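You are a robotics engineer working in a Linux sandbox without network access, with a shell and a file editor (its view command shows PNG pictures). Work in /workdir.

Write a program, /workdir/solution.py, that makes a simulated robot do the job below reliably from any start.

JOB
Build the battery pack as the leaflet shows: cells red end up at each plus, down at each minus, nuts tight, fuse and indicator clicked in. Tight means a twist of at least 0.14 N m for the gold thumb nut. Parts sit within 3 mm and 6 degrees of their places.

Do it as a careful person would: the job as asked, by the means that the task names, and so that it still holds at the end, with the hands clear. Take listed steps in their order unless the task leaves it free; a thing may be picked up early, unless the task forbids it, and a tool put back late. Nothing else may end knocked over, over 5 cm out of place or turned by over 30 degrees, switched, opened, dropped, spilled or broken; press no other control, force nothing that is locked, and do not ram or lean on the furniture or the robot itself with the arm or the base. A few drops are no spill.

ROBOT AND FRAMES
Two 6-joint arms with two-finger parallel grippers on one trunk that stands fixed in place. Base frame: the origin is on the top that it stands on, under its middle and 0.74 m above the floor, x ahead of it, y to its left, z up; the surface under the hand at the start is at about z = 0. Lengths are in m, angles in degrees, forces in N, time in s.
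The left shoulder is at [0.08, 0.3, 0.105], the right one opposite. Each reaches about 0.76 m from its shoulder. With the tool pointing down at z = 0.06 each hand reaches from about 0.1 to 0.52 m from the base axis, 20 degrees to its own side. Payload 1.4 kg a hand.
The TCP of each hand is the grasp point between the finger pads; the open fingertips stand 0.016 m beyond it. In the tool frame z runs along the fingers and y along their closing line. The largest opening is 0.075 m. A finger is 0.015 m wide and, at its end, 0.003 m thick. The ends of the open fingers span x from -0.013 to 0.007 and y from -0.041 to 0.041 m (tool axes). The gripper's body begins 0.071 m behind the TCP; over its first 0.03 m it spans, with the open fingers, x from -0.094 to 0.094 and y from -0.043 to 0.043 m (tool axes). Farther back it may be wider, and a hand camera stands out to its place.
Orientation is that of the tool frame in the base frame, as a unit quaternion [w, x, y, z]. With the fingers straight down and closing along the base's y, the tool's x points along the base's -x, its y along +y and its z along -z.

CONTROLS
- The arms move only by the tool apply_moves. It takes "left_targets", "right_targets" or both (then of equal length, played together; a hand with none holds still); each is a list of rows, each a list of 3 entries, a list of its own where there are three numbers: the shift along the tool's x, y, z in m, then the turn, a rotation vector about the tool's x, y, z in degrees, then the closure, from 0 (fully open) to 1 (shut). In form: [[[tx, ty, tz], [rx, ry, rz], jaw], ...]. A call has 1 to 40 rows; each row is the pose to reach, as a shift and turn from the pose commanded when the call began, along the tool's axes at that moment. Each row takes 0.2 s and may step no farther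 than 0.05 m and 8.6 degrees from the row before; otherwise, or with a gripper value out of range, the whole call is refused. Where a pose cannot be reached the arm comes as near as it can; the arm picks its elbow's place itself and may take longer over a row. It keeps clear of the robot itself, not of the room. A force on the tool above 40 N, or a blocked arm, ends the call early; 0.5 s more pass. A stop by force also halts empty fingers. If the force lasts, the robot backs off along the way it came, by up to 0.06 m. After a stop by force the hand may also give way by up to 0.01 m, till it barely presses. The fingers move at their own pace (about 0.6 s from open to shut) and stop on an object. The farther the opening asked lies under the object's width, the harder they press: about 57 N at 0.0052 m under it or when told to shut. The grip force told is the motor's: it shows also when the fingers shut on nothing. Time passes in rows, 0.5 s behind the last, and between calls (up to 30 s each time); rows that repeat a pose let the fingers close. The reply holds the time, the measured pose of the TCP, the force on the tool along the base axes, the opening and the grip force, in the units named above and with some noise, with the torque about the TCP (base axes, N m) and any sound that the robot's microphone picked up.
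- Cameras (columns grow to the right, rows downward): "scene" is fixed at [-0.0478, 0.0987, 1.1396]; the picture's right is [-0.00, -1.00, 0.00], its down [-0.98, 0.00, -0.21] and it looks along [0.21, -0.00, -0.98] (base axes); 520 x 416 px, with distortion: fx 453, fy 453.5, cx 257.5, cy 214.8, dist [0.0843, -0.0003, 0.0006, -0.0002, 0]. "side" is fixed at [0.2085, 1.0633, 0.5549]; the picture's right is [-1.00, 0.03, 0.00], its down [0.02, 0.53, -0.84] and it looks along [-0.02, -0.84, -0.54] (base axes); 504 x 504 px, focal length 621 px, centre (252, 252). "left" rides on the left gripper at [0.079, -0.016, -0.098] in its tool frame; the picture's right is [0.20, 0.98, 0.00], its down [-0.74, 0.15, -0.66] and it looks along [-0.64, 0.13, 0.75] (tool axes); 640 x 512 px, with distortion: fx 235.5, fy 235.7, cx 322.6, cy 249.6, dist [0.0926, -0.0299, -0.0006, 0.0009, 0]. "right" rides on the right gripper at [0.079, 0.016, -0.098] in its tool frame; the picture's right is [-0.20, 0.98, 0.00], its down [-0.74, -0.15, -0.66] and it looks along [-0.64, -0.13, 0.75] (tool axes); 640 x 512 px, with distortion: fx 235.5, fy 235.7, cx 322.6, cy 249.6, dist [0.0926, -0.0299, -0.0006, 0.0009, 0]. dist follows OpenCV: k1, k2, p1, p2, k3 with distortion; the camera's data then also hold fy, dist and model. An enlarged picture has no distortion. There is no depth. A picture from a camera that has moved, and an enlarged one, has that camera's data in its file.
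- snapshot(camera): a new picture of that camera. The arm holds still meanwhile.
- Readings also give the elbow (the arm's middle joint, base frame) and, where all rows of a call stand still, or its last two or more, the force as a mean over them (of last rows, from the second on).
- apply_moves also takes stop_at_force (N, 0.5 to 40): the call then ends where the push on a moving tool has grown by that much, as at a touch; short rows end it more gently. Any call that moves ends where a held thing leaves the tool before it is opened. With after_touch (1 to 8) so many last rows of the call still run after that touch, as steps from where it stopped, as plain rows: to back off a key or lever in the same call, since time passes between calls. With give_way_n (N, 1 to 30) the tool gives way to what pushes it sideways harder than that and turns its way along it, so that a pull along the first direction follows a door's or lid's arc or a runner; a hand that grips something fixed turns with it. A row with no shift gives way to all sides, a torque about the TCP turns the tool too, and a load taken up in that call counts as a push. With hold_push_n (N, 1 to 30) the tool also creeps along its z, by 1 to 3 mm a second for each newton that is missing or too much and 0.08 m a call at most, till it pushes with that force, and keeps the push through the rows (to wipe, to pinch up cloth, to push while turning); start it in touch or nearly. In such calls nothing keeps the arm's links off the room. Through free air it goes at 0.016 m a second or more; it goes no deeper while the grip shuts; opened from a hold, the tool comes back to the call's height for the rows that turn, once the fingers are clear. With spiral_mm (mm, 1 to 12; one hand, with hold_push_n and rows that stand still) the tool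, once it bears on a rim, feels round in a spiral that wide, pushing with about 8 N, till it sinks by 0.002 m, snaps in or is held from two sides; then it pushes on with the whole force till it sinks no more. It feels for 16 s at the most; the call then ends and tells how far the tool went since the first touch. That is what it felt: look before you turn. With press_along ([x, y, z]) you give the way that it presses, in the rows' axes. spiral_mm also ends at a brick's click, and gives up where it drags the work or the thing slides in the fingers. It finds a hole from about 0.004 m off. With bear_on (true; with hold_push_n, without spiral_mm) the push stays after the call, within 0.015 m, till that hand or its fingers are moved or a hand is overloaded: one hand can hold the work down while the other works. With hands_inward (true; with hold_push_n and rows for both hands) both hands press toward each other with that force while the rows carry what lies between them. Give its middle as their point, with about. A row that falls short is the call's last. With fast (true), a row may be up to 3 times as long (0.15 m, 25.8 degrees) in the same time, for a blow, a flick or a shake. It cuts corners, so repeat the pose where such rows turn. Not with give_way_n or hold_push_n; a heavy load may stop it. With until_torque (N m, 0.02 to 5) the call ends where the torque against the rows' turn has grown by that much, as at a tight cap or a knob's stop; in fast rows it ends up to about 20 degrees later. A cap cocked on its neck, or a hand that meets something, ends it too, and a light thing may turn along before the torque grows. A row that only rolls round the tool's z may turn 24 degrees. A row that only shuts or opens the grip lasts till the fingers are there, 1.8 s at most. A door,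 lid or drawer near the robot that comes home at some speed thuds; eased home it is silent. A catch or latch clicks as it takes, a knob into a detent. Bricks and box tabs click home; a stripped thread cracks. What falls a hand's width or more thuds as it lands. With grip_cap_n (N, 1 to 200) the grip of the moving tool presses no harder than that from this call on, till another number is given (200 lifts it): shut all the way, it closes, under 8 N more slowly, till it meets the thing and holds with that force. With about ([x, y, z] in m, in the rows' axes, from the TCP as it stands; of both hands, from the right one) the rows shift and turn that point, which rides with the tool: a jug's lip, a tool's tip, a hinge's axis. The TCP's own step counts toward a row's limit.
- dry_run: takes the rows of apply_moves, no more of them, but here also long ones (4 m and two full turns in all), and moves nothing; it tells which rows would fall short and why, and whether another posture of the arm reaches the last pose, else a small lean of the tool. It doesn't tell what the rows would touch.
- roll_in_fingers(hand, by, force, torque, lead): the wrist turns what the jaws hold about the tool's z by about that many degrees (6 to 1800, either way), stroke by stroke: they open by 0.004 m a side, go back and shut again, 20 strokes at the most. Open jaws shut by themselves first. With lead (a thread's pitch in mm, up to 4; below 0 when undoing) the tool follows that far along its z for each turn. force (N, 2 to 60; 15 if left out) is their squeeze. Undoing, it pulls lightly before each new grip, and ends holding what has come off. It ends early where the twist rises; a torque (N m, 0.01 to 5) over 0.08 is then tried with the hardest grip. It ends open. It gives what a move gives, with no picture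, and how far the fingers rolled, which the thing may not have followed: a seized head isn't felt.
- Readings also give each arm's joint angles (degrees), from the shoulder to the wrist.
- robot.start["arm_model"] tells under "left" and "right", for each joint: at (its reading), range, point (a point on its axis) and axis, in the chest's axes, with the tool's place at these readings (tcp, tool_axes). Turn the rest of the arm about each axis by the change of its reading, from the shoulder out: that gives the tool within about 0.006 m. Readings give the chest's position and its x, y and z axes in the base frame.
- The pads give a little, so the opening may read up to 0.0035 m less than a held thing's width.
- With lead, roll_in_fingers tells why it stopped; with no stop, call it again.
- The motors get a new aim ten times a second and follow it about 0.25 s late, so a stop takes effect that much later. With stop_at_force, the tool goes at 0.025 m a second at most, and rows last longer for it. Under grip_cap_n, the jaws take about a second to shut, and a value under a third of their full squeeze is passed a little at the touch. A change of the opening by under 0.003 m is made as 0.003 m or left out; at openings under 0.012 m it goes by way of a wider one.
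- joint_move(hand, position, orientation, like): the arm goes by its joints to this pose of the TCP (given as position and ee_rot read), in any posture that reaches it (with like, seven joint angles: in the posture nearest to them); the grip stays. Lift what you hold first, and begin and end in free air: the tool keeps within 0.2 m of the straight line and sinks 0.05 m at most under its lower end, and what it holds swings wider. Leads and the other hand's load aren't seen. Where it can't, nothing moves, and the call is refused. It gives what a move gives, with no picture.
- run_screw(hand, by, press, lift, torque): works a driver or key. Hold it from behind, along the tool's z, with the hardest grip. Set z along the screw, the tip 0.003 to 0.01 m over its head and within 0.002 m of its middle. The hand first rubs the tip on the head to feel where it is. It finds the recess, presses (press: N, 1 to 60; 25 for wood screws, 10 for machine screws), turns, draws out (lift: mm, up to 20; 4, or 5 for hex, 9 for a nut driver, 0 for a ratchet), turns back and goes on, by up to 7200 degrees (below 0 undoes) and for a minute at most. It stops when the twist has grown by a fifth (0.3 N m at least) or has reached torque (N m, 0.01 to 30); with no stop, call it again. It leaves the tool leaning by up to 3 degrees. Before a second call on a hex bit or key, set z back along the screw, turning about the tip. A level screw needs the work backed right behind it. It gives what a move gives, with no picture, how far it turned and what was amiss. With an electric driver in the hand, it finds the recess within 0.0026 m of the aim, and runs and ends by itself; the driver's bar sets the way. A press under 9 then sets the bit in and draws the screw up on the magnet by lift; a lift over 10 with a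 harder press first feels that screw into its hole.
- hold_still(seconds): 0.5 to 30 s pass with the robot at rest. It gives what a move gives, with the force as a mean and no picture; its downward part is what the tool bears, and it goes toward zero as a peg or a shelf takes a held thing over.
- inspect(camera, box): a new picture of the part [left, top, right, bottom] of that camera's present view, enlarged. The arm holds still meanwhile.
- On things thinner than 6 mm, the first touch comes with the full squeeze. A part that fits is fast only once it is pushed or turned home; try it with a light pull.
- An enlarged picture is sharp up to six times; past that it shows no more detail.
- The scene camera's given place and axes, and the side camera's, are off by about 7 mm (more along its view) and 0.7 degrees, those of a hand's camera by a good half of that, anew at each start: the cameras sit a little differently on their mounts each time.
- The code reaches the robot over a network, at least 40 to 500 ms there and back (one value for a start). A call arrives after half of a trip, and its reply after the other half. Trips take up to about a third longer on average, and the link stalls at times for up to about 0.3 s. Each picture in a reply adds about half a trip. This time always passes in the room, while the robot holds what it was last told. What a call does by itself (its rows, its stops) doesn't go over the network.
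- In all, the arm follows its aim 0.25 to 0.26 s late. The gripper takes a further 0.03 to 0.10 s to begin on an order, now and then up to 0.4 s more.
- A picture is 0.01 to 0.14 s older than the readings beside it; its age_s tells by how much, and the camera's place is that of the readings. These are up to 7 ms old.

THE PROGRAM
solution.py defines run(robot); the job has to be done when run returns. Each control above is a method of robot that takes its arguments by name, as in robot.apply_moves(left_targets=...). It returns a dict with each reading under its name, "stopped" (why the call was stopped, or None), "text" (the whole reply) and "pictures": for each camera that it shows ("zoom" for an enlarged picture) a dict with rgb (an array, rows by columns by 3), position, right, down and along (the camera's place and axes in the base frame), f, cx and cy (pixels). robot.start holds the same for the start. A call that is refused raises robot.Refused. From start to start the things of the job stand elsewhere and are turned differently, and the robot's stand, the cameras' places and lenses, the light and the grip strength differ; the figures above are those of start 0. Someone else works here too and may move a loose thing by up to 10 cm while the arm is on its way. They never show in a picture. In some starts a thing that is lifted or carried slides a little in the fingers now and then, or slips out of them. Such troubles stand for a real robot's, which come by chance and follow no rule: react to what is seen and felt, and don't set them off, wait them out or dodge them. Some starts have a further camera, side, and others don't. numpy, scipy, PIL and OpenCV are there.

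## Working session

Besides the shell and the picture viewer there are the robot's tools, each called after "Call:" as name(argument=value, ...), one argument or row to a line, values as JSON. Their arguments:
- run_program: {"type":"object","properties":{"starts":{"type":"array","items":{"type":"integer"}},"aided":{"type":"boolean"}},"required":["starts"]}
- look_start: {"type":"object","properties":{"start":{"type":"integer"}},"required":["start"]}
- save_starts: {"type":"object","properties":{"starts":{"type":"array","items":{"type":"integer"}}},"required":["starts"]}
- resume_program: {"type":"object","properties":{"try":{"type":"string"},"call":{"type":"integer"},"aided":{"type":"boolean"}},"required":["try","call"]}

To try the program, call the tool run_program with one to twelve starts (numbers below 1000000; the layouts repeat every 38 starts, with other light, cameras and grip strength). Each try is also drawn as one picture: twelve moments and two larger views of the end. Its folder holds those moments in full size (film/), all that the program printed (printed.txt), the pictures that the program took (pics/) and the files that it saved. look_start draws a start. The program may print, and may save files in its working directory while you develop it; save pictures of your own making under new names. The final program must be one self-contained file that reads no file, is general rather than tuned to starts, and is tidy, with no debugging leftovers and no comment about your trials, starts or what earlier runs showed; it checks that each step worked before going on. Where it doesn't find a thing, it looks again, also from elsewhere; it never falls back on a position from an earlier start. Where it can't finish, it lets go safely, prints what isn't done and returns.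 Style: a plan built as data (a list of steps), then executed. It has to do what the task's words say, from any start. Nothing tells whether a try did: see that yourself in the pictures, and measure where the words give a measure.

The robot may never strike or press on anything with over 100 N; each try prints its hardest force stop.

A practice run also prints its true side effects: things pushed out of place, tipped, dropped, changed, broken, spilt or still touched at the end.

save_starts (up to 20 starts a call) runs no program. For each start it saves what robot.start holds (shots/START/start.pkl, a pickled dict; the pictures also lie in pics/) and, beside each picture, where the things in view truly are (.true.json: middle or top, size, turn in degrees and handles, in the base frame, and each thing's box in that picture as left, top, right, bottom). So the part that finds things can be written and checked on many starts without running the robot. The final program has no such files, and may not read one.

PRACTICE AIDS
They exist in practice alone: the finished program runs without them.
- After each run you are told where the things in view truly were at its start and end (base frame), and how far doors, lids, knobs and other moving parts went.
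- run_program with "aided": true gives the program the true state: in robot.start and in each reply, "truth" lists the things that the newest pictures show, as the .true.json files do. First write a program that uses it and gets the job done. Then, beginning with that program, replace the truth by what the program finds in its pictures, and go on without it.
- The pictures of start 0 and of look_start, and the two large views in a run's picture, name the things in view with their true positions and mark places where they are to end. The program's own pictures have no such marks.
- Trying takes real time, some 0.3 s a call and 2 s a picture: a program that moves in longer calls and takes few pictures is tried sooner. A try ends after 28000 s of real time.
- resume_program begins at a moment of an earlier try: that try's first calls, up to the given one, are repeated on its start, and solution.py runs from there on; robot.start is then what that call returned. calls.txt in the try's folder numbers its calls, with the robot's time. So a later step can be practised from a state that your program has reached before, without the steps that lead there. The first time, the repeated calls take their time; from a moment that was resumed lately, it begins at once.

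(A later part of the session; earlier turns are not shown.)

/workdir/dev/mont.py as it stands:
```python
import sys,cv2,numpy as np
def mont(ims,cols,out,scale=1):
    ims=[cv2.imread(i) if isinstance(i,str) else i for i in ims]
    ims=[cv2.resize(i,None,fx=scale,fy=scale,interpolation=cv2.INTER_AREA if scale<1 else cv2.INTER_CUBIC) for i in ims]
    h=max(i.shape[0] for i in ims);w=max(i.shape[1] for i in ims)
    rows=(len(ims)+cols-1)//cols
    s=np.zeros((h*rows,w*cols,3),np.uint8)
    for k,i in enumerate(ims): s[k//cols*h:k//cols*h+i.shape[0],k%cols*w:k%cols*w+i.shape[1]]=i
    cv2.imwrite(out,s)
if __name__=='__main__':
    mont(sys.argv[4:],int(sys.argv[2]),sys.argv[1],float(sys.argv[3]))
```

```bash
cd /workdir; grep -n "_name" dev/tail.py; cat dev/tail.py | head -150; wc -l src/*.py
```

```text
27:            if isinstance(o,type) and globals().get(o.__name__) is o: return ('c',o.__name__)
67:def _name(h):
71:    t=time.time(); c=_chain(s,*a); log('  plan',s.kind.name,s.thing.pose[:3,3]*1000,_name(c[0])+''.join(('~' if g.in_air else '_')+_name(t) for g,t in zip(c[1:-1:2],c[2::2])),'%.1f %.0fs'%(s.total,time.time()-t)); return c
# ---- development logging (not part of the final program)
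import pickle,time,sys,traceback,builtins
np.set_printoptions(precision=2,suppress=True,linewidth=200)
_log=open('log.txt','w'); _R=[None]; _T0=time.time()
def log(*a): builtins.print('c%d t%.0f'%((_R[0].n,_R[0].t) if _R[0] else (0,0)),*a,file=_log,flush=True)
def print(*a):
    log('>>>',*a)
    if not str(a[0]).startswith('done'): builtins.print(*a)
KINDS=[BASE,CELL,SPACER,BRIDGE,NUT,FUSE,INDICATOR,LEAFLET,TRAY,HOLDER,REST]
class Count:
    def __init__(s,robot,n=0): s._r=robot; s.n=n; s.start=robot.start; s.Refused=robot.Refused; s.t=0
    def __getattr__(s,k):
        f=getattr(s._r,k)
        def g(**a):
            r=f(**a); s.n+=1; s.t=r.get('t',s.t)
            odd={} if k=='dry_run' else {k:v for k,v in r.items() if not k.startswith(('left_','right_','chest','t','pictures','left joints','right joints','stopped','zoom')) and 'times; it' not in k and 'so far' not in k}
            if odd or r.get('stopped'): log('   !!',k,odd,r.get('stopped'))
            return r
        return g
def save(obj,robot,path):
    class P(pickle.Pickler):
        def persistent_id(_,o):
            if o is robot: return 'robot'
            for i,k in enumerate(KINDS):
                if o is k: return ('k',i)
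                if o is k.shape: return ('s',i)
            if isinstance(o,type) and globals().get(o.__name__) is o: return ('c',o.__name__)
    P(open(path,'wb')).dump((obj,robot.n))
def load(path,robot):
    class P(pickle.Unpickler):
        def persistent_load(_,p): return robot if p=='robot' else globals()[p[1]] if p[0]=='c' else KINDS[p[1]] if p[0]=='k' else KINDS[p[1]].shape
    obj,robot.n=P(open(path,'rb')).load(); return obj
def _draw(view,shape,T,others,im,col=(0,255,0)):
    if im is None: im=np.ascontiguousarray(view.rgb[:,:,::-1])
    p=outlines(view,shape,T,others,spacing=6)[0]
    if len(p):
      for u,v in view.pixels(carry(T,p)): cv2.circle(im,(int(round(u*8)),int(round(v*8))),6,col,-1,cv2.LINE_AA,3)
    return im
_look=Hands.look
_quiet=False
def look(s,arm,things,points=None,*more,**kw):
    if _quiet: return _look(s,arm,things,points,*more,**kw)
    e=s.eyes; side=arm.side; m=e.measure; out=[]; st={}
    def measure(v,th,d):
        before=inv(e.cameras[side].pose)@th.pose; f=m(v,th,d); now=inv(e.cameras[side].pose)@th.pose; st['v']=v; st[th]=f
        c=th.shape.middle; dd=(carry(now,c)-carry(before,c))*1000
        if th in things[:2] or th is things[-1] or f.count>=25 and (th.kind is BRIDGE or f.score<.6): out.append('%s %.2f/%d d%.1f a%.1f'%(th.kind.name[:3],f.score,f.count,np.linalg.norm(dd),gap(now,before)[1]))
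        return f
    e.measure=measure
    try: r=_look(s,arm,things,points,*more,**kw)
    finally: del e.measure
    im=None; n=s.bench.robot.n
    for th in things: im=_draw(st['v'],th.shape,inv(e.cameras[side].pose)@th.pose,e.hiders_for(side,[th]),im)
    cv2.imwrite('v%04d.jpg'%n,im); log('    look',side[0],'; '.join(out))
    return r
Hands.look=look
_efit=Eyes.fit
def efit(s,view,thing,extra,riders=()):
    fit=_efit(s,view,thing,extra,riders); frame=s.relation(view,thing)
    if riders and fit.score<.65: log('      pack %.2f/%d off %.1f'%(fit.score,fit.count,gap(frame.T,fit.T)[0]*1000))
    if fit.count>=25 and fit.score<0.6 and not riders:
        v=copy.copy(view); v.smooth=None; v.rgb=cv2.imencode('.png',view.rgb)[1]; v.arms=v.spots=None
        hid=[([x.corners for x in sh.solids],T,g) for sh,T,g in s.hiders_for(view.name,[thing])]
        pickle.dump((v.__dict__,thing.kind.name,frame.T,s.belief.spread(frame)+extra,hid,fit.score),open('m%04d_%s.pkl'%(s.robot.n,thing.kind.name[:3]),'wb'))
    return fit
Eyes.fit=efit
def _name(h):
    T=h.grip.T; return '%s%s%+d@%d'%(h.arm.side[0].upper(),'f'*(h.grip.width<.01),round(math.degrees(math.atan2(-T[0,2]-T[1,2],-T[2,2]))),(T@[0,0,.012,1])[0 if h.grip.width==.03 else 2]*1000)
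_chain=Planner.chain
def chain(s,*a):
    t=time.time(); c=_chain(s,*a); log('  plan',s.kind.name,s.thing.pose[:3,3]*1000,_name(c[0])+''.join(('~' if g.in_air else '_')+_name(t) for g,t in zip(c[1:-1:2],c[2::2])),'%.1f %.0fs'%(s.total,time.time()-t)); return c
Planner.chain=chain
Seating.note=lambda s,tag,h,x: log('   ',tag,'%.1f %.2f'%(h*1000,x*1000),'F',s.arm.force)
Screwing.note=lambda s,a,tw: log('    stroke %d h %.2f'%(a,s.height()*1000),np.array(tw),s.arm.side[0],'yaw %.1f'%math.degrees(math.atan2(s.nut.parent.pose[1,0],s.nut.parent.pose[0,0])),s.tight,'push',s.push,'tilt %.0f'%angle(s.grasp[:3,2],-Z))
_lap=Screwing.look_at_pack
def lap(s):
    global _quiet
    _quiet=True
    try: _lap(s)
    finally: _quiet=False
Screwing.look_at_pack=lap
def _fnote(s,kind,clue,found):
    if found: log('  find',kind.name,clue[0],found[0].view.name,' '.join('%.2f@%.2f,%.2f'%(x.merit,*(x.view.pose@x.fit.T)[:2,3]) for x in found[:4]))
Finder.note=_fnote
_search=Finder.search
def search(s,views):
    new=_search(s,views); v=views[-1]; v.pose=s.eyes.cameras[v.name].pose; im=np.ascontiguousarray(v.rgb[:,:,::-1])
    for th in s.bench.things: im=_draw(v,th.shape,inv(v.pose)@th.pose,s.hiders(v,th),im)
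    cv2.imwrite('f%04d.jpg'%s.bench.robot.n,im); log('  found',[t.kind.name for t in new],'missing',[k.name for k in s.missing()]); return new
Finder.search=search
_balk=Arm.balks_at
def balk(s,aims):
    r=_balk(s,aims)
    if r: log('   !! balk',s.side,len(r),r[0],s.chain.tool(r[0])[:3,3]*1000)
    return r
Arm.balks_at=balk
_cf=Eyes.check_fingers
def cf(s,arm):
    r=_cf(s,arm); log('    fingers',arm.side,r,offset(CAMERA_MOUNTS[arm.side],arm.camera.T)*([1000]*3+[57.3]*3)); return r
Eyes.check_fingers=cf
_grasp=Hands.grasp
def grasp(s,hold,thing,*a):
    _grasp(s,hold,thing,*a); log('    gripped w %.1f F %.0f'%(hold.arm.width*1000,hold.arm.reply[hold.arm.side+'_grip_force']))
Hands.grasp=grasp
_carry=Job.carry_out
def carry_out(s,step):
    k=[x.text for x in make_plan()].index(step.text); log('STEP',k,step.text,'real %.0f'%(time.time()-_T0))
    if s.mapped: save(s,s.robot,'s%d_%d.pkl'%(k,s.robot.n))
    _carry(s,step)
Job.carry_out=carry_out
_run=run
def run(robot):
    robot=_R[0]=Count(robot)
    try: _run(robot)
    except Exception: log(traceback.format_exc()); raise
    log('END real %.0f'%(time.time()-_T0)); builtins.print('END calls',robot.n,'t',robot.t,'real %.0f'%(time.time()-_T0))
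def resume(path,first,last=99):
    def go(robot):
        robot=_R[0]=Count(robot); job=load(path,robot); job.bench.clutter=job.bench.clutter
        try:
            for step in make_plan()[first:last]: job.carry_out(step); log('>>> done',step.text)
            job.clear_hands()
        except Exception: log(traceback.format_exc()); raise
    return go
   187 src/a_geom.py
   378 src/b_sight.py
   187 src/c_parts.py
   170 src/d_belief.py
   162 src/e_arm.py
   245 src/f_bench.py
   198 src/g_eyes.py
   258 src/h_plan.py
   251 src/i_find.py
   209 src/j_work.py
   360 src/k_seat.py
   279 src/l_job.py
  2884 total
```

```bash
cd /workdir; sed -i "s/'f'\*(h.grip.width<.01)/'f'*int(h.grip.width<.01)/" dev/tail.py; cat dev/short.py; python3 dev/build.py dev dev/short.py; cat src/l_job.py src/j_work.py
```

```text
_plan=make_plan
def make_plan():
    p=_plan()
    p[2].seat=at(POCKETS[5],0,PLATE_TOP)
    return [p[0],p[2],p[7],p[11],p[12]]
3010 lines
from k_seat import *

# ----------------------------------------------------------------- the plan

class Step:
    """One line of the plan: an action on the part of a kind whose seat is a pose on another part.

    Heights over the seat (mm): clear of the pack, the mouth where the part enters, and where it may be let go,
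    give or take the spare. play is how far it may be to the side and still enter."""

    def __init__(self, text, action, kind, on, seat, clear=0, mouth=0, let_go=0, spare=2.5, play=1.0):
        self.text, self.action, self.kind, self.on, self.seat = text, action, kind, on, seat
        self.firm = action == "click_in"
        self.clear, self.mouth, self.let_go, self.spare, self.play = (v * MM for v in (clear, mouth, let_go, spare, play))


def make_plan():
    cell = dict(clear=73, mouth=14, let_go=2, play=1.2)
    nut_height = PLATE_TOP + CELL_LENGTH + BRIDGE_HEIGHT
    plan = [Step(f"cell red end up at plus {k + 1}", "seat", CELL, BASE, at(x, 0, PLATE_TOP), **cell)
            for k, x in enumerate(POCKETS[::2])]
    plan += [Step(f"cell red end down at minus {k + 1}", "seat", CELL, BASE, at(x, 0, PLATE_TOP + CELL_LENGTH, rot(X, 180)), **cell)
             for k, x in enumerate(POCKETS[1::2])]
    plan += [Step("spacer over the cells", "seat", SPACER, BASE, at(0, 0, POST_TOP), 54, 44, 1, play=0.8),
             Step("bridge on the cells", "seat", BRIDGE, BASE, at(0, 0, PLATE_TOP + CELL_LENGTH), 30, 19, 1, play=0.8)]
    plan += [Step(f"nut {k + 1} on its stud", "screw_on", NUT, BASE, at(STUDS[k], 0, nut_height), 21, 9, 5.5, 2.0, 0.8) for k in (0, 1)]
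    plan += [Step("both nuts tight", "tighten", NUT, BASE, None),
             Step("fuse clicked in", "click_in", FUSE, BRIDGE, at(FUSE_X, 0, BRIDGE_HEIGHT - FUSE_PINS), 19, 7, 3.5, 0.3, 0.5),
             Step("indicator clicked in", "click_in", INDICATOR, BRIDGE, at(INDICATOR_X, 0, BRIDGE_HEIGHT - INDICATOR_PLUG),
                  19, 6, 3.5, 0.3, 0.6)]
    return plan


OUTLOOKS = (-60, 45, -10, 85, -100, 20, -35)
TRIES = 12


class Job:
    """Carries the steps out, and recovers from what goes wrong."""

    def __init__(self, robot):
        self.robot = robot
        self.bench = Bench(robot)
        self.eyes = Eyes(self.bench)
        self.finder, self.hands = Finder(self.bench, self.eyes), Hands(self.bench, self.eyes)
        self.mapped = self.oriented = False

    def swing_to(self, angle):
        for arm in self.bench.arms:
            q = np.r_[angle, PARKED[1:]]
            if np.abs(arm.q - q).max() > 6 and (angle == PARKED[0] or self.bench.own_room(arm, q, arm.opening)[0] > 0):
                self.bench.travel(arm, q)

    def survey(self):
        """Look over the bench with the arms here and there, till nothing is missing."""
        bench, eyes, finder = self.bench, self.eyes, self.finder
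        views, first = [], []
        if not self.mapped:
            first = [copy.copy(eyes.lenses["scene"])]
            first[0].name, first[0].arms = "scene", finder.arms_in("scene")
        for k, angle in enumerate(OUTLOOKS):
            self.swing_to(angle)
            views.append(finder.prepared(eyes.panorama("scene")))
            if k == 0 and self.mapped:
                self.recheck(views[0])
            if k or self.mapped:
                finder.search(views[-2:] if bench.all_of(BASE) else views)
            for name in eyes.cameras:
                if k and name != "scene" and finder.missing():
                    finder.search([finder.prepared(eyes.panorama(name))])
            if not any(kind.grips or kind is BASE or k < 2 and not self.mapped for kind in finder.missing()):
                break
        wanting = [kind.name for kind in finder.missing() if kind not in FIXTURES]
        if bench.all_of(BASE) and not self.mapped:
            finder.map_clutter(views + first)
            self.mapped = finder.disturbed = True
        if wanting:
            finder.mirages.clear()
            print("not found:", ", ".join(wanting))

    def recheck(self, view):
        """Forget the loose things that a view shows to have gone."""
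        for thing in list(self.bench.things):
            if thing.parent is None and thing.kind not in FIXTURES:
                fit = self.eyes.fit(view, thing, doubts_about(thing)[0])
                if fit.count >= 25 and fit.score < 0.45:
                    self.bench.lose(thing)

    def get_bearings(self):
        """Let each arm learn its faults from two views of the base, or of what is nearer to it."""
        bench = self.bench
        for arm in bench.arms:
            self.hands.park(bench.other(arm))
            marks = [thing for thing in bench.things if thing.kind in (BASE, TRAY, SPACER)]
            mark = min(marks, key=lambda thing: np.linalg.norm(thing.pose[:3, 3] - arm.chain.foot) - 0.25 * (thing.kind is BASE))
            places, checked = [], False
            for _ in range(2):
                if self.hands.visit(arm, [mark], places):
                    places.append(arm.camera.pose[:3, 3])
                    checked = checked or self.eyes.check_fingers(arm)
                    if self.hands.look(arm, [mark])[0] == MISSING and mark.kind is BASE:
                        bench.lose(mark)
                        raise Trouble("the base is not where it was")
        self.oriented = True

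    def examine(self, thing):
        """See from close by how a part lies."""
        bench = self.bench
        for arm in sorted(bench.arms, key=lambda arm: np.linalg.norm(thing.pose[:3, 3] - arm.chain.foot)):
            self.hands.park(bench.other(arm))
            if self.hands.visit(arm, [thing]):
                view = self.finder.prepared(self.eyes.close_up(arm.side, corners_of([thing]), 0.05))
                fit = self.eyes.fit(view, thing, doubts_about(thing)[1])
                bench.lose(thing)
                if thing not in self.finder.search([view]):
                    if fit.score < FINE_FIT or fit.count < 25:
                        self.finder.mirages.append((thing.kind, thing.pose))
                        raise Trouble(f"the {thing.kind.name} is not where it was")
                    self.finder.take_in(thing.kind, view, fit)
                break
        thing.examined = True

    def look_in_seat(self, step):
        """See whether a part that was lost over its seat has got into it."""
        bench = self.bench
        thing = bench.add(step.kind, pose(), np.eye(6))
        thing.reset(raised(step.seat, step.let_go / 2), spread_of((0.6, 0.6, 2.5), (1, 1, 0.3)), bench.all_of(step.on)[0])
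        found = HIDDEN
        for arm in bench.arms:
            self.hands.park(bench.other(arm))
            if found == HIDDEN and self.hands.visit(arm, [thing, thing.parent]):
                found = self.hands.look(arm, bench.pack() + [thing], box_round(corners_of([thing]), 0.03), [thing])[-1]
        if found == SEEN:
            thing.step = thing.bound_for = step
        else:
            bench.lose(thing)

    def take_stock(self, step):
        """Make sure that the base and the parts for a step are known, and that the arms have their bearings."""
        bench = self.bench
        for thing in list(bench.lost):
            bound_for, thing.bound_for = thing.bound_for, None
            if bound_for and bench.all_of(bound_for.on) and not self.fitted_by(bound_for):
                self.look_in_seat(bound_for)
        if any(kind in (BASE, step.kind) for kind in self.finder.missing()) or bench.lost or not self.mapped:
            self.survey()
        if not bench.all_of(BASE):
            raise Trouble("the base is not to be found")
        if not self.oriented:
            self.get_bearings()

    def loose(self, kind):
        """The parts of a kind that are still to be fitted: one in hand, else first those most in the way."""
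        bench = self.bench
        things = [thing for thing in bench.all_of(kind) if not thing.step]
        if not things:
            raise Trouble(f"no {kind.name} is to be found")
        base = bench.all_of(BASE)[0]
        return [thing for thing in things if thing.parent] or sorted(
            things, key=lambda thing: gap(thing.pose, base.pose)[0] + 0.15 * self.finder.over(TRAY, thing.pose[:3, 3]))

    def fitted_by(self, step):
        return next((thing for thing in self.bench.all_of(step.kind) if thing.step and np.allclose(thing.step.seat, step.seat)), None)

    def bring_in(self, step):
        """Fetch a part and lower it into its seat, still held."""
        things = self.loose(step.kind)
        if not things[0].examined and not things[0].parent:
            self.examine(things[0])
        hold, thing = self.hands.fetch(things, self.bench.all_of(step.on)[0].pose @ step.seat, step.clear, step.firm)
        seating = Seating(self.hands, step, thing, hold.arm)
        seating.insert(hold.twin)
        return seating

    def seat(self, step):
        if not self.fitted_by(step):
            seating = self.bring_in(step)
            seating.leave()
            seating.confirm()
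        thing = self.fitted_by(step)
        if abs(thing.T[2, 3] - step.seat[2, 3]) > 0.003:
            thing.attach(None)
            thing.step = None
            raise Trouble(f"the {thing.kind.name} sits too high")

    def screw_on(self, step):
        if not self.fitted_by(step):
            seating = self.bring_in(step)
            arm, nut, grasp = seating.arm, seating.thing, inv(seating.thing.T)
            seating.expect(seating.height())
            arm.held = None
            Screwing(self.hands, nut).catch_thread(arm, grasp)
            arm.set_jaws(0.036)
            arm.glide(raised(arm.pose, 0.025), 0.006)
            seating.confirm()
        Screwing(self.hands, self.fitted_by(step)).run_down()

    def tighten(self, step):
        """Tighten the nuts by turns, so that the bridge stays level, till neither gives."""
        nuts, firm = [Screwing(self.hands, nut) for nut in self.bench.all_of(step.kind) if nut.step], []
        if len(nuts) < 2:
            raise Trouble("a nut is not on its stud")
        for nut in nuts[::-1] * 10:
            firm.append(nut.tighten())
            if firm[-2:] == [True, True]:
                return
        raise Trouble("the nuts do not come tight")

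    def click_in(self, step):
        thing = self.fitted_by(step)
        if thing:
            seating = Seating(self.hands, step, thing, self.bench.arms[0])
            seating.seat = step.seat @ min(thing.kind.twins, key=lambda twin: gap(step.seat @ twin, thing.T)[1])
            seating.press_on_top()
        else:
            seating = self.bring_in(step)
            seating.leave(0 if seating.clicked else 0.002)
        seating.confirm()
        if seating.height() > (0.0022 if seating.clicked else 0.0008) or not (seating.clicked or thing):
            raise Trouble(f"the {step.kind.name} has not clicked in")

    def recover(self):
        """Free the hands, see what they still hold, and find what is lost."""
        for arm in self.bench.arms:
            arm.rest()
            if arm.held and arm.width < arm.grip.width - 0.006:
                self.bench.lose(arm.held)
            if not arm.held:
                arm.set_jaws(max(arm.width + 0.012, 0.036) if arm.width < 0.05 else arm.width, grip_cap_n=200)
        for arm in sorted(self.bench.arms, key=lambda arm: bool(arm.held)):
            self.hands.back_off(arm)

    def carry_out(self, step):
        """Try a step till it is done; a part that keeps failing in the hand is put down and taken anew."""
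        failure, self.bench.berth, self.bench.misgivings, in_hand = None, BERTHS[0], [], 0
        for arm in self.bench.arms:
            arm.barred.clear()
        for _ in range(TRIES):
            try:
                if failure:
                    self.recover()
                    holders = [arm for arm in self.bench.arms if arm.held]
                    in_hand = in_hand + (not isinstance(failure, Moved)) if holders else 0
                    if in_hand > 2:
                        self.hands.put_away(holders[0])
                self.take_stock(step)
                return getattr(self, step.action)(step)
            except (Trouble, self.robot.Refused) as trouble:
                failure = trouble
                print(f"{step.text}: {trouble}")
        raise Trouble(str(failure))

    def clear_hands(self):
        """Put down what is still held, and take both arms out of the way."""
        self.recover()
        try:
            for arm in self.bench.arms:
                if arm.held:
                    self.hands.put_away(arm)
        finally:
            for arm in self.bench.arms:
                self.hands.park(arm)


def run(robot):
    job, steps = Job(robot), make_plan()
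    try:
        while steps:
            job.carry_out(steps[0])
            print("done:", steps.pop(0).text)
    except Trouble as trouble:
        print("gave up:", trouble)
    finally:
        if steps:
            print("not done:", "; ".join(step.text for step in steps))
        try:
            job.clear_hands()
        except (Trouble, robot.Refused) as trouble:
            print("the hands could not be cleared:", trouble)
from i_find import *

# -------------------------------------------------------------- the handwork

PARKED = np.array([-60.0, -32, 108, 80, 90, 0])
SEEN, HIDDEN, MISSING = "seen", "hidden", "missing"


class Moved(Trouble):
    """A thing is not quite where the plan took it to be."""


def doubts_about(thing):
    """How far a thing may have gone since it was last seen: a little, or more."""
    if isinstance(thing.parent, Arm):
        A = adjoint(inv(thing.T) @ pose((0, 0, 0.008)))
        return [A @ spread_of(*sizes) @ A.T for sizes in (((1.2, 0.4, 1.2), (1, 2, 1)), ((4, 0.6, 4), (2, 10, 2)))]
    R = thing.pose[:3, :3]
    yaw = 0.01 if thing.kind.round and abs(R[2, 2]) > 0.9 else 1
    if thing.step:
        return [spread_of(0.3, (0.3, 0.3, 0.2 * yaw), R), spread_of((0.7, 0.7, 3), (2, 2, 0.5 * yaw), R)]
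    return [spread_of((1.5, 1.5, 0.3), (0.3, 0.3, 1.5 * yaw), R), spread_of((10, 10, 1.5), (1.5, 1.5, 12 * yaw), R)]


def box_round(points, margin):
    return np.vstack([points + margin, points - margin])


class Hands:
    """Takes parts up, passes them on and puts them down, looking at each stage."""

    def __init__(self, bench, eyes):
        self.bench, self.eyes = bench, eyes

    def look(self, arm, things, points=None, untouched=()):
        """Measure things with a hand's camera, and tell for each whether it is seen, hidden or missing."""
        view = self.eyes.close_up(arm.side, corners_of(things) if points is None else points, 0.014)
        found = []
        for thing in things:
            if thing.kind is BASE:
                self.eyes.follow_pack(view, *doubts_about(thing))
            fit = self.eyes.measure(view, thing, doubts_about(thing)[:1 if thing in untouched or thing.kind is BASE else 2])
            found.append(HIDDEN if fit.count < 25 else SEEN if fit.score >= GOOD_FIT else MISSING)
        return found

    def park(self, arm):
        if np.abs(arm.q - PARKED).max() > 6:
            self.bench.travel(arm, PARKED)

    def go(self, arm, T, opening=None):
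        q = arm.readings_for(T)
        if arm.chain.room(q) < 0.3:
            raise Moved(f"the {arm.side} arm doesn't reach")
        self.bench.travel(arm, q, opening)

    def visit(self, arm, things, unlike=()):
        """Take an arm to where its camera sees things well; False if there is no such place."""
        for _ in range(3):
            try:
                self.bench.travel(arm, self.eyes.vantage(arm, things, unlike))
                return True
            except Trouble:
                self.back_off(arm)
        return False

    def back_off(self, arm):
        """Draw a hand straight back from whatever it is close to."""
        for _ in range(3):
            aims = [arm.pose, raised(arm.pose, 0.025), backed(arm.pose, 0.025)]
            q = arm.readings_for(np.array(aims))
            room = self.bench.own_room(arm, q, arm.opening) + [0.001, 0.002, 0] - (arm.chain.room(q) < [-9, 0.5, 0.5])
            if room[0] > 0.012 or room.argmax() == 0:
                return
            arm.glide(aims[room.argmax()], 0.006)

    def sight(self, arm, thing):
        """Look at the part that a hand is about to take, till it is seen to keep still; a hidden one is left to the fingers."""
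        first = before = carry(thing.pose, thing.shape.corners)
        held = isinstance(thing.parent, Arm)
        for _ in range(6):
            found = self.look(arm, [thing], untouched=[thing] * held)[0]
            if found == HIDDEN or found == MISSING and held:
                return
            if found == MISSING:
                break
            now = carry(thing.pose, thing.shape.corners)
            if np.linalg.norm(now - first, axis=1).max() > 0.014:
                raise Moved(f"the {thing.kind.name} lies a little elsewhere")
            if np.linalg.norm(now - before, axis=1).max() < 0.002:
                return
            before = now
        if not held:
            self.bench.lose(thing)
        raise Trouble(f"the {thing.kind.name} is not where it was")

    def grasp(self, hold, thing, away, way):
        """Come in on a part from so far away, and shut the fingers on it."""
        arm = hold.arm

        def tool(distance):
            return away(thing.pose @ hold.grasp, distance)

        self.go(arm, tool(way), hold.opening)
        self.sight(arm, thing)
        arm.glide(tool(0.02), 0.008)
        arm.settle(tool(0.02), within=0.001, tries=2)
        self.sight(arm, thing)
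        arm.glide(tool(0), 0.005)
        arm.settle(tool(0), within=0.0009, tries=3)
        arm.set_jaws(0, grip_cap_n=15 if hold.grip.rough else 200)
        if not (arm.width > 0.007 if hold.grip.rough else -0.0045 < arm.width - hold.grip.width < 0.003):
            width = in_mm(arm.width)
            arm.set_jaws(hold.opening)
            arm.glide(away(arm.pose, way), 0.008)
            self.bench.misgivings.append((arm, hold.grip))
            thing.examined = False
            thing.loosen(doubts_about(thing)[1])
            raise Trouble(f"the fingers shut to {width} mm on the {thing.kind.name}")
        pads, meant = pose((0, 0, 0.016 - hold.grip.depth)), inv(hold.grasp)
        slip = offset(pads, inv(arm.pose) @ thing.pose @ hold.grasp @ pads) * [1, 0, 1, 0, 1, 0]
        T = nudge(pads, slip) @ inv(pads) @ meant
        A = adjoint(inv(T) @ pads)
        thing.reset(T, A @ spread_of((0.7, 0.3, 0.7), (1, 1.5, 1)) @ A.T, arm)
        arm.held, arm.grip = thing, copy.copy(hold.grip)
        if hold.grip.rough:
            arm.grip.width = arm.width

    def check_grip(self, arm):
        thing = arm.held
        if arm.width < arm.grip.width - 0.006:
            self.bench.lose(thing)
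            raise Trouble(f"the {thing.kind.name} has slipped out")

    def check_held(self, arm):
        self.check_grip(arm)
        if not arm.grip.rough:
            self.look(arm, [arm.held])

    def release(self, arm, parent=None):
        arm.held.attach(parent)
        arm.held = None
        arm.set_jaws(arm.grip.width + JAW_SPARE)

    def take(self, hold, thing):
        arm = hold.arm
        self.park(self.bench.other(arm))
        self.grasp(hold, thing, raised, HOVER)
        arm.glide(raised(arm.pose, HOVER), 0.006)
        self.check_held(arm)

    def stand(self, hold, thing):
        """Put a held part down on the table."""
        arm, place = hold.arm, hold.place @ hold.twin
        self.park(self.bench.other(arm))
        self.go(arm, raised(hold.tool, HOVER))
        self.check_held(arm)
        tool = place @ inv(thing.T)
        arm.glide(raised(tool, 0.008), 0.008)
        arm.settle(raised(tool, 0.008), within=0.001, tries=2)
        arm.glide(raised(tool, -0.005), 0.003)
        self.release(arm)
        thing.reset(shifted(place, (thing.pose - place)[:3, 3] * [1, 1, 0]), 2 * doubts_about(thing)[0])
        arm.glide(raised(arm.pose, HOVER), 0.006)
        if arm.grip.rough:
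            thing.examined = False
            raise Moved(f"the {thing.kind.name} was moved to where it can be gripped")
        self.sight(arm, thing)

    def put_away(self, arm):
        """Stand a held part on a free spot."""
        thing = arm.held
        planner, node = Planner(self.bench, thing), (arm, arm.grip_now())
        self.stand(planner.on_table(node, node)[1] or planner.letting_go(*node), thing)

    def pass_on(self, give, take, thing):
        """Pass a held part to the other hand."""
        giver, taker = give.arm, take.arm
        self.park(taker)
        self.go(giver, give.tool)
        self.check_held(giver)
        self.grasp(take, thing, backed, AIR_BACK)
        giver.held = None
        giver.set_jaws(give.opening)
        giver.glide(backed(giver.pose, AIR_BACK), 0.008)
        self.check_held(taker)

    def fetch(self, things, seat, lift, firm):
        """Bring one of the things into a hold from which it can be seated; gives that hold and the thing."""
        for _ in range(12):
            holds, thing = self.first_chain(things, seat, lift, firm)
            things = [thing]
            if not isinstance(thing.parent, Arm):
                self.take(holds[0], thing)
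            elif len(holds) == 2:
                return holds[1], thing
            elif holds[1].in_air:
                self.pass_on(holds[1], holds[2], thing)
            else:
                self.stand(holds[1], thing)
        raise Trouble(f"the {things[0].kind.name} does not come into a good grip")

    def first_chain(self, things, seat, lift, firm):
        """The holds for the first of the things that can be brought to the seat, if need be close by the robot itself."""
        for self.bench.berth, thing in itertools.product(BERTHS, things):
            try:
                return Planner(self.bench, thing).chain(seat, lift, firm), thing
            except Trouble as trouble:
                failure = trouble
        raise failure
```

```bash
cd /workdir; grep -v -E "find|creep|pack " runs/051_start3/log.txt | grep -n -E "STEP|>>>|plan|!!" | head -50
```

```text
1:c0 t0 STEP 0 cell red end up at plus 1 real 0
9:c46 t60   plan cell [307.61 320.05   4.  ] L+0@53 0.4 7s
14:c62 t80   plan cell [306.44 320.29  35.63] L-1@52 0.2 4s
24:c82 t101 >>> done: cell red end up at plus 1
25:c82 t101 STEP 1 cell red end up at plus 3 real 171
26:c82 t101   plan cell [359.55 330.19   4.22] L+0@53 0.5 1s
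31:c95 t115   plan cell [359.91 329.57  33.3 ] L-1@52 0.5 1s
41:c118 t142 >>> done: cell red end up at plus 3
42:c118 t142 STEP 2 bridge on the cells real 214
43:c118 t142   plan bridge [377.2  751.46  15.99] L+30@0_L+0@0 12.1 155s
48:c130 t184   plan bridge [375.6  753.31  58.94] L+30@0_L+0@0 11.6 36s
51:c140 t211   plan bridge [370.56  50.12   0.03] L+0@0 2.9 7s
53:c143 t216 >>> bridge on the cells: the bridge is not where it was
56:c162 t235   plan bridge [370.95  49.08   0.4 ] L+0@0 2.6 2s
58:c165 t241 >>> bridge on the cells: the bridge is not where it was
61:c183 t258   plan bridge [370.35  49.45   0.92] L+0@0 2.5 5s
63:c186 t264 >>> bridge on the cells: the bridge is not where it was
66:c205 t284   plan bridge [370.97  48.95   0.5 ] L+0@0 2.7 2s
68:c208 t290 >>> bridge on the cells: the bridge is not where it was
71:c227 t309   plan bridge [369.67  50.03   0.48] L+0@0 2.6 2s
73:c230 t315 >>> bridge on the cells: the bridge is not where it was
76:c248 t332   plan bridge [369.75  50.17   0.34] L+0@0 2.3 2s
81:c262 t350   plan bridge [365.47  53.73  24.14] L+1@-1 0.5 1s
93:c288 t382 >>> done: bridge on the cells
94:c288 t382 STEP 3 fuse clicked in real 636
96:c291 t386   plan fuse [115.97 683.45   4.04] L-90@13_R+100@12~Lf+0@19 15.3 39s
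101:c305 t430   plan fuse [117.26 682.05  29.08] L+90@13_R+100@12~Lf+0@19 14.8 13s
104:c315 t460   plan fuse [109.38   2.19   4.2 ] R+90@13~Lf-10@19 8.2 3s
109:c333 t487   plan fuse [109.12   1.71  30.3 ] R+89@13~Lf-10@19 8.3 1s
116:c348 t506   plan fuse [383.91  -7.97 117.61] Lf+11@20 0.6 0s
130:c380 t547    !! apply_moves {'heard': 'snap'} None
135:c384 t552 >>> done: fuse clicked in
136:c384 t552 STEP 4 indicator clicked in real 829
138:c389 t563   plan indicator [ 93.88 605.37  -1.29] L+0@13 1.7 0s
143:c403 t579   plan indicator [ 96.48 603.5   27.34] L-1@9 4.1 0s
164:c437 t621 >>> indicator clicked in: the indicator has not clicked in
170:c457 t651    !! apply_moves {'heard': 'snap'} None
174:c461 t657 >>> done: indicator clicked in
```

```bash
cd /workdir; sed -n 48,80p runs/051_start3/log.txt | cut -c1-220; ls runs/051_start3 | grep -E "^v01[34]|^v016|^f01[56]"
```

```text
c99 t121     look l cel 1.00/81 d0.0 a0.1; bas 0.92/341 d2.4 a0.2; cel 0.91/22 d0.0 a0.0
c107 t130     look l cel 1.00/105 d0.0 a0.2; bas 0.91/363 d0.4 a0.1; cel 1.00/13 d0.0 a0.0
c107 t130     doubt 21.7 0.34 F [ 0.5 -0.3  0.4]
c108 t132     creep 20.1 0.91 F [ 0.4  0.1 -0.4]
c109 t133     creep 15.8 1.68 F [ 0.4  0.1 -0.3]
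c110 t134     creep 15.6 1.12 F [-0.4 -0.2 -0.2]
c111 t135     creep 14.5 1.83 F [ 0.4 -0.2  0.7]
c112 t136     creep 12.9 0.83 F [ 0.4 -0.5 -1.1]
c113 t137     creep 9.7 0.53 F [1.1 0.6 1.6]
c114 t138     down 1.8 0.72 F [ 0.6 -0.3 -0.1]
c115 t138     look l cel 1.00/67 d0.1 a0.1; bas 0.88/365 d0.3 a0.0; cel 0.00/0 d0.0 a0.0
c115 t138     seen 1.8 0.65 F [ 0.6 -0.3 -0.1]
c118 t142     look l cel 0.95/120 d1.1 a0.3; bas 0.82/577 d0.3 a0.0; cel 0.00/0 d0.0 a0.0
c118 t142     home 0.5 0.40 F [ 0.6 -0.3 -0.3]
c118 t142 >>> done: cell red end up at plus 3
c118 t142 STEP 2 bridge on the cells real 214
c118 t142   plan bridge [377.2  751.46  15.99] L+30@0_L+0@0 12.1 155s
c121 t175     look l bri 0.96/275 d0.7 a0.3
c125 t178     look l bri 0.93/273 d1.1 a0.1
c128 t182     gripped w 28.8 F 58
c130 t184     look l bri 0.97/251 d0.5 a0.2
c130 t184   plan bridge [375.6  753.31  58.94] L+30@0_L+0@0 11.6 36s
c133 t202     look l bri 0.90/254 d0.1 a0.2
c140 t211     look l bri 0.75/285 d0.6 a0.4
c140 t211   plan bridge [370.56  50.12   0.03] L+0@0 2.9 7s
c143 t216     look l bri 0.59/276 d0.0 a0.0
c143 t216 >>> bridge on the cells: the bridge is not where it was
c158 t224   find bridge red scene 0.74@0.37,0.05 0.73@0.37,0.05 0.73@0.37,0.05 0.63@0.35,0.04
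c158 t224   found ['bridge'] missing []
c162 t235   find bridge red left 0.98@0.37,0.05 0.98@0.37,0.05 0.98@0.37,0.05 0.94@0.37,0.05
c162 t235   found ['bridge'] missing []
c162 t235   plan bridge [370.95  49.08   0.4 ] L+0@0 2.6 2s
c165 t241     look l bri 0.57/275 d0.0 a0.0
f0158.jpg
f0162.jpg
v0130.jpg
v0133.jpg
v0140.jpg
v0143.jpg
v0165.jpg
```

```bash
cd /workdir; python3 dev/mont.py view/m.png 2 0.8 runs/051_start3/v0140.jpg runs/051_start3/v0143.jpg runs/051_start3/v0165.jpg runs/051_start3/f0162.jpg; sed -n 80,110p runs/051_start3/log.txt | cut -c1-200
```

```text
c165 t241     look l bri 0.57/275 d0.0 a0.0
c165 t241 >>> bridge on the cells: the bridge is not where it was
c180 t250   find bridge red scene 0.75@0.37,0.05 0.75@0.37,0.05 0.74@0.37,0.05 0.63@0.35,0.04
c180 t250   found ['bridge'] missing []
c183 t258   find bridge red left 0.96@0.37,0.05 0.96@0.37,0.05 0.96@0.37,0.05 0.91@0.37,0.05
c183 t258   found ['bridge'] missing []
c183 t258   plan bridge [370.35  49.45   0.92] L+0@0 2.5 5s
c186 t264     look l bri 0.56/277 d0.0 a0.0
c186 t264 >>> bridge on the cells: the bridge is not where it was
c201 t273   find bridge red scene 0.75@0.37,0.05 0.75@0.37,0.05 0.75@0.37,0.05 0.60@0.37,0.05
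c201 t273   found ['bridge'] missing []
c205 t284   find bridge red left 1.00@0.37,0.05 1.00@0.37,0.05 1.00@0.37,0.05 0.96@0.37,0.05
c205 t284   found ['bridge'] missing []
c205 t284   plan bridge [370.97  48.95   0.5 ] L+0@0 2.7 2s
c208 t290     look l bri 0.55/272 d0.0 a0.0
c208 t290 >>> bridge on the cells: the bridge is not where it was
c223 t298   find bridge red scene 0.75@0.37,0.05 0.75@0.37,0.05 0.75@0.37,0.05 0.66@0.35,0.04
c223 t298   found ['bridge'] missing []
c227 t309   find bridge red left 0.99@0.37,0.05 0.99@0.37,0.05 0.99@0.37,0.05 0.95@0.37,0.05
c227 t309   found ['bridge'] missing []
c227 t309   plan bridge [369.67  50.03   0.48] L+0@0 2.6 2s
c230 t315     look l bri 0.55/272 d0.0 a0.0
c230 t315 >>> bridge on the cells: the bridge is not where it was
c245 t324   find bridge red scene 0.75@0.37,0.05 0.75@0.37,0.05 0.74@0.37,0.05 0.66@0.35,0.04
c245 t324   found ['bridge'] missing []
c248 t332   find bridge red left 1.00@0.37,0.05 1.00@0.37,0.05 1.00@0.37,0.05 0.96@0.37,0.05
c248 t332   found ['bridge'] missing []
c248 t332   plan bridge [369.75  50.17   0.34] L+0@0 2.3 2s
c251 t339     look l bri 0.60/275 d1.5 a0.8
c255 t342     look l bri 0.68/270 d0.3 a0.3
c260 t348     gripped w 29.1 F 58
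```

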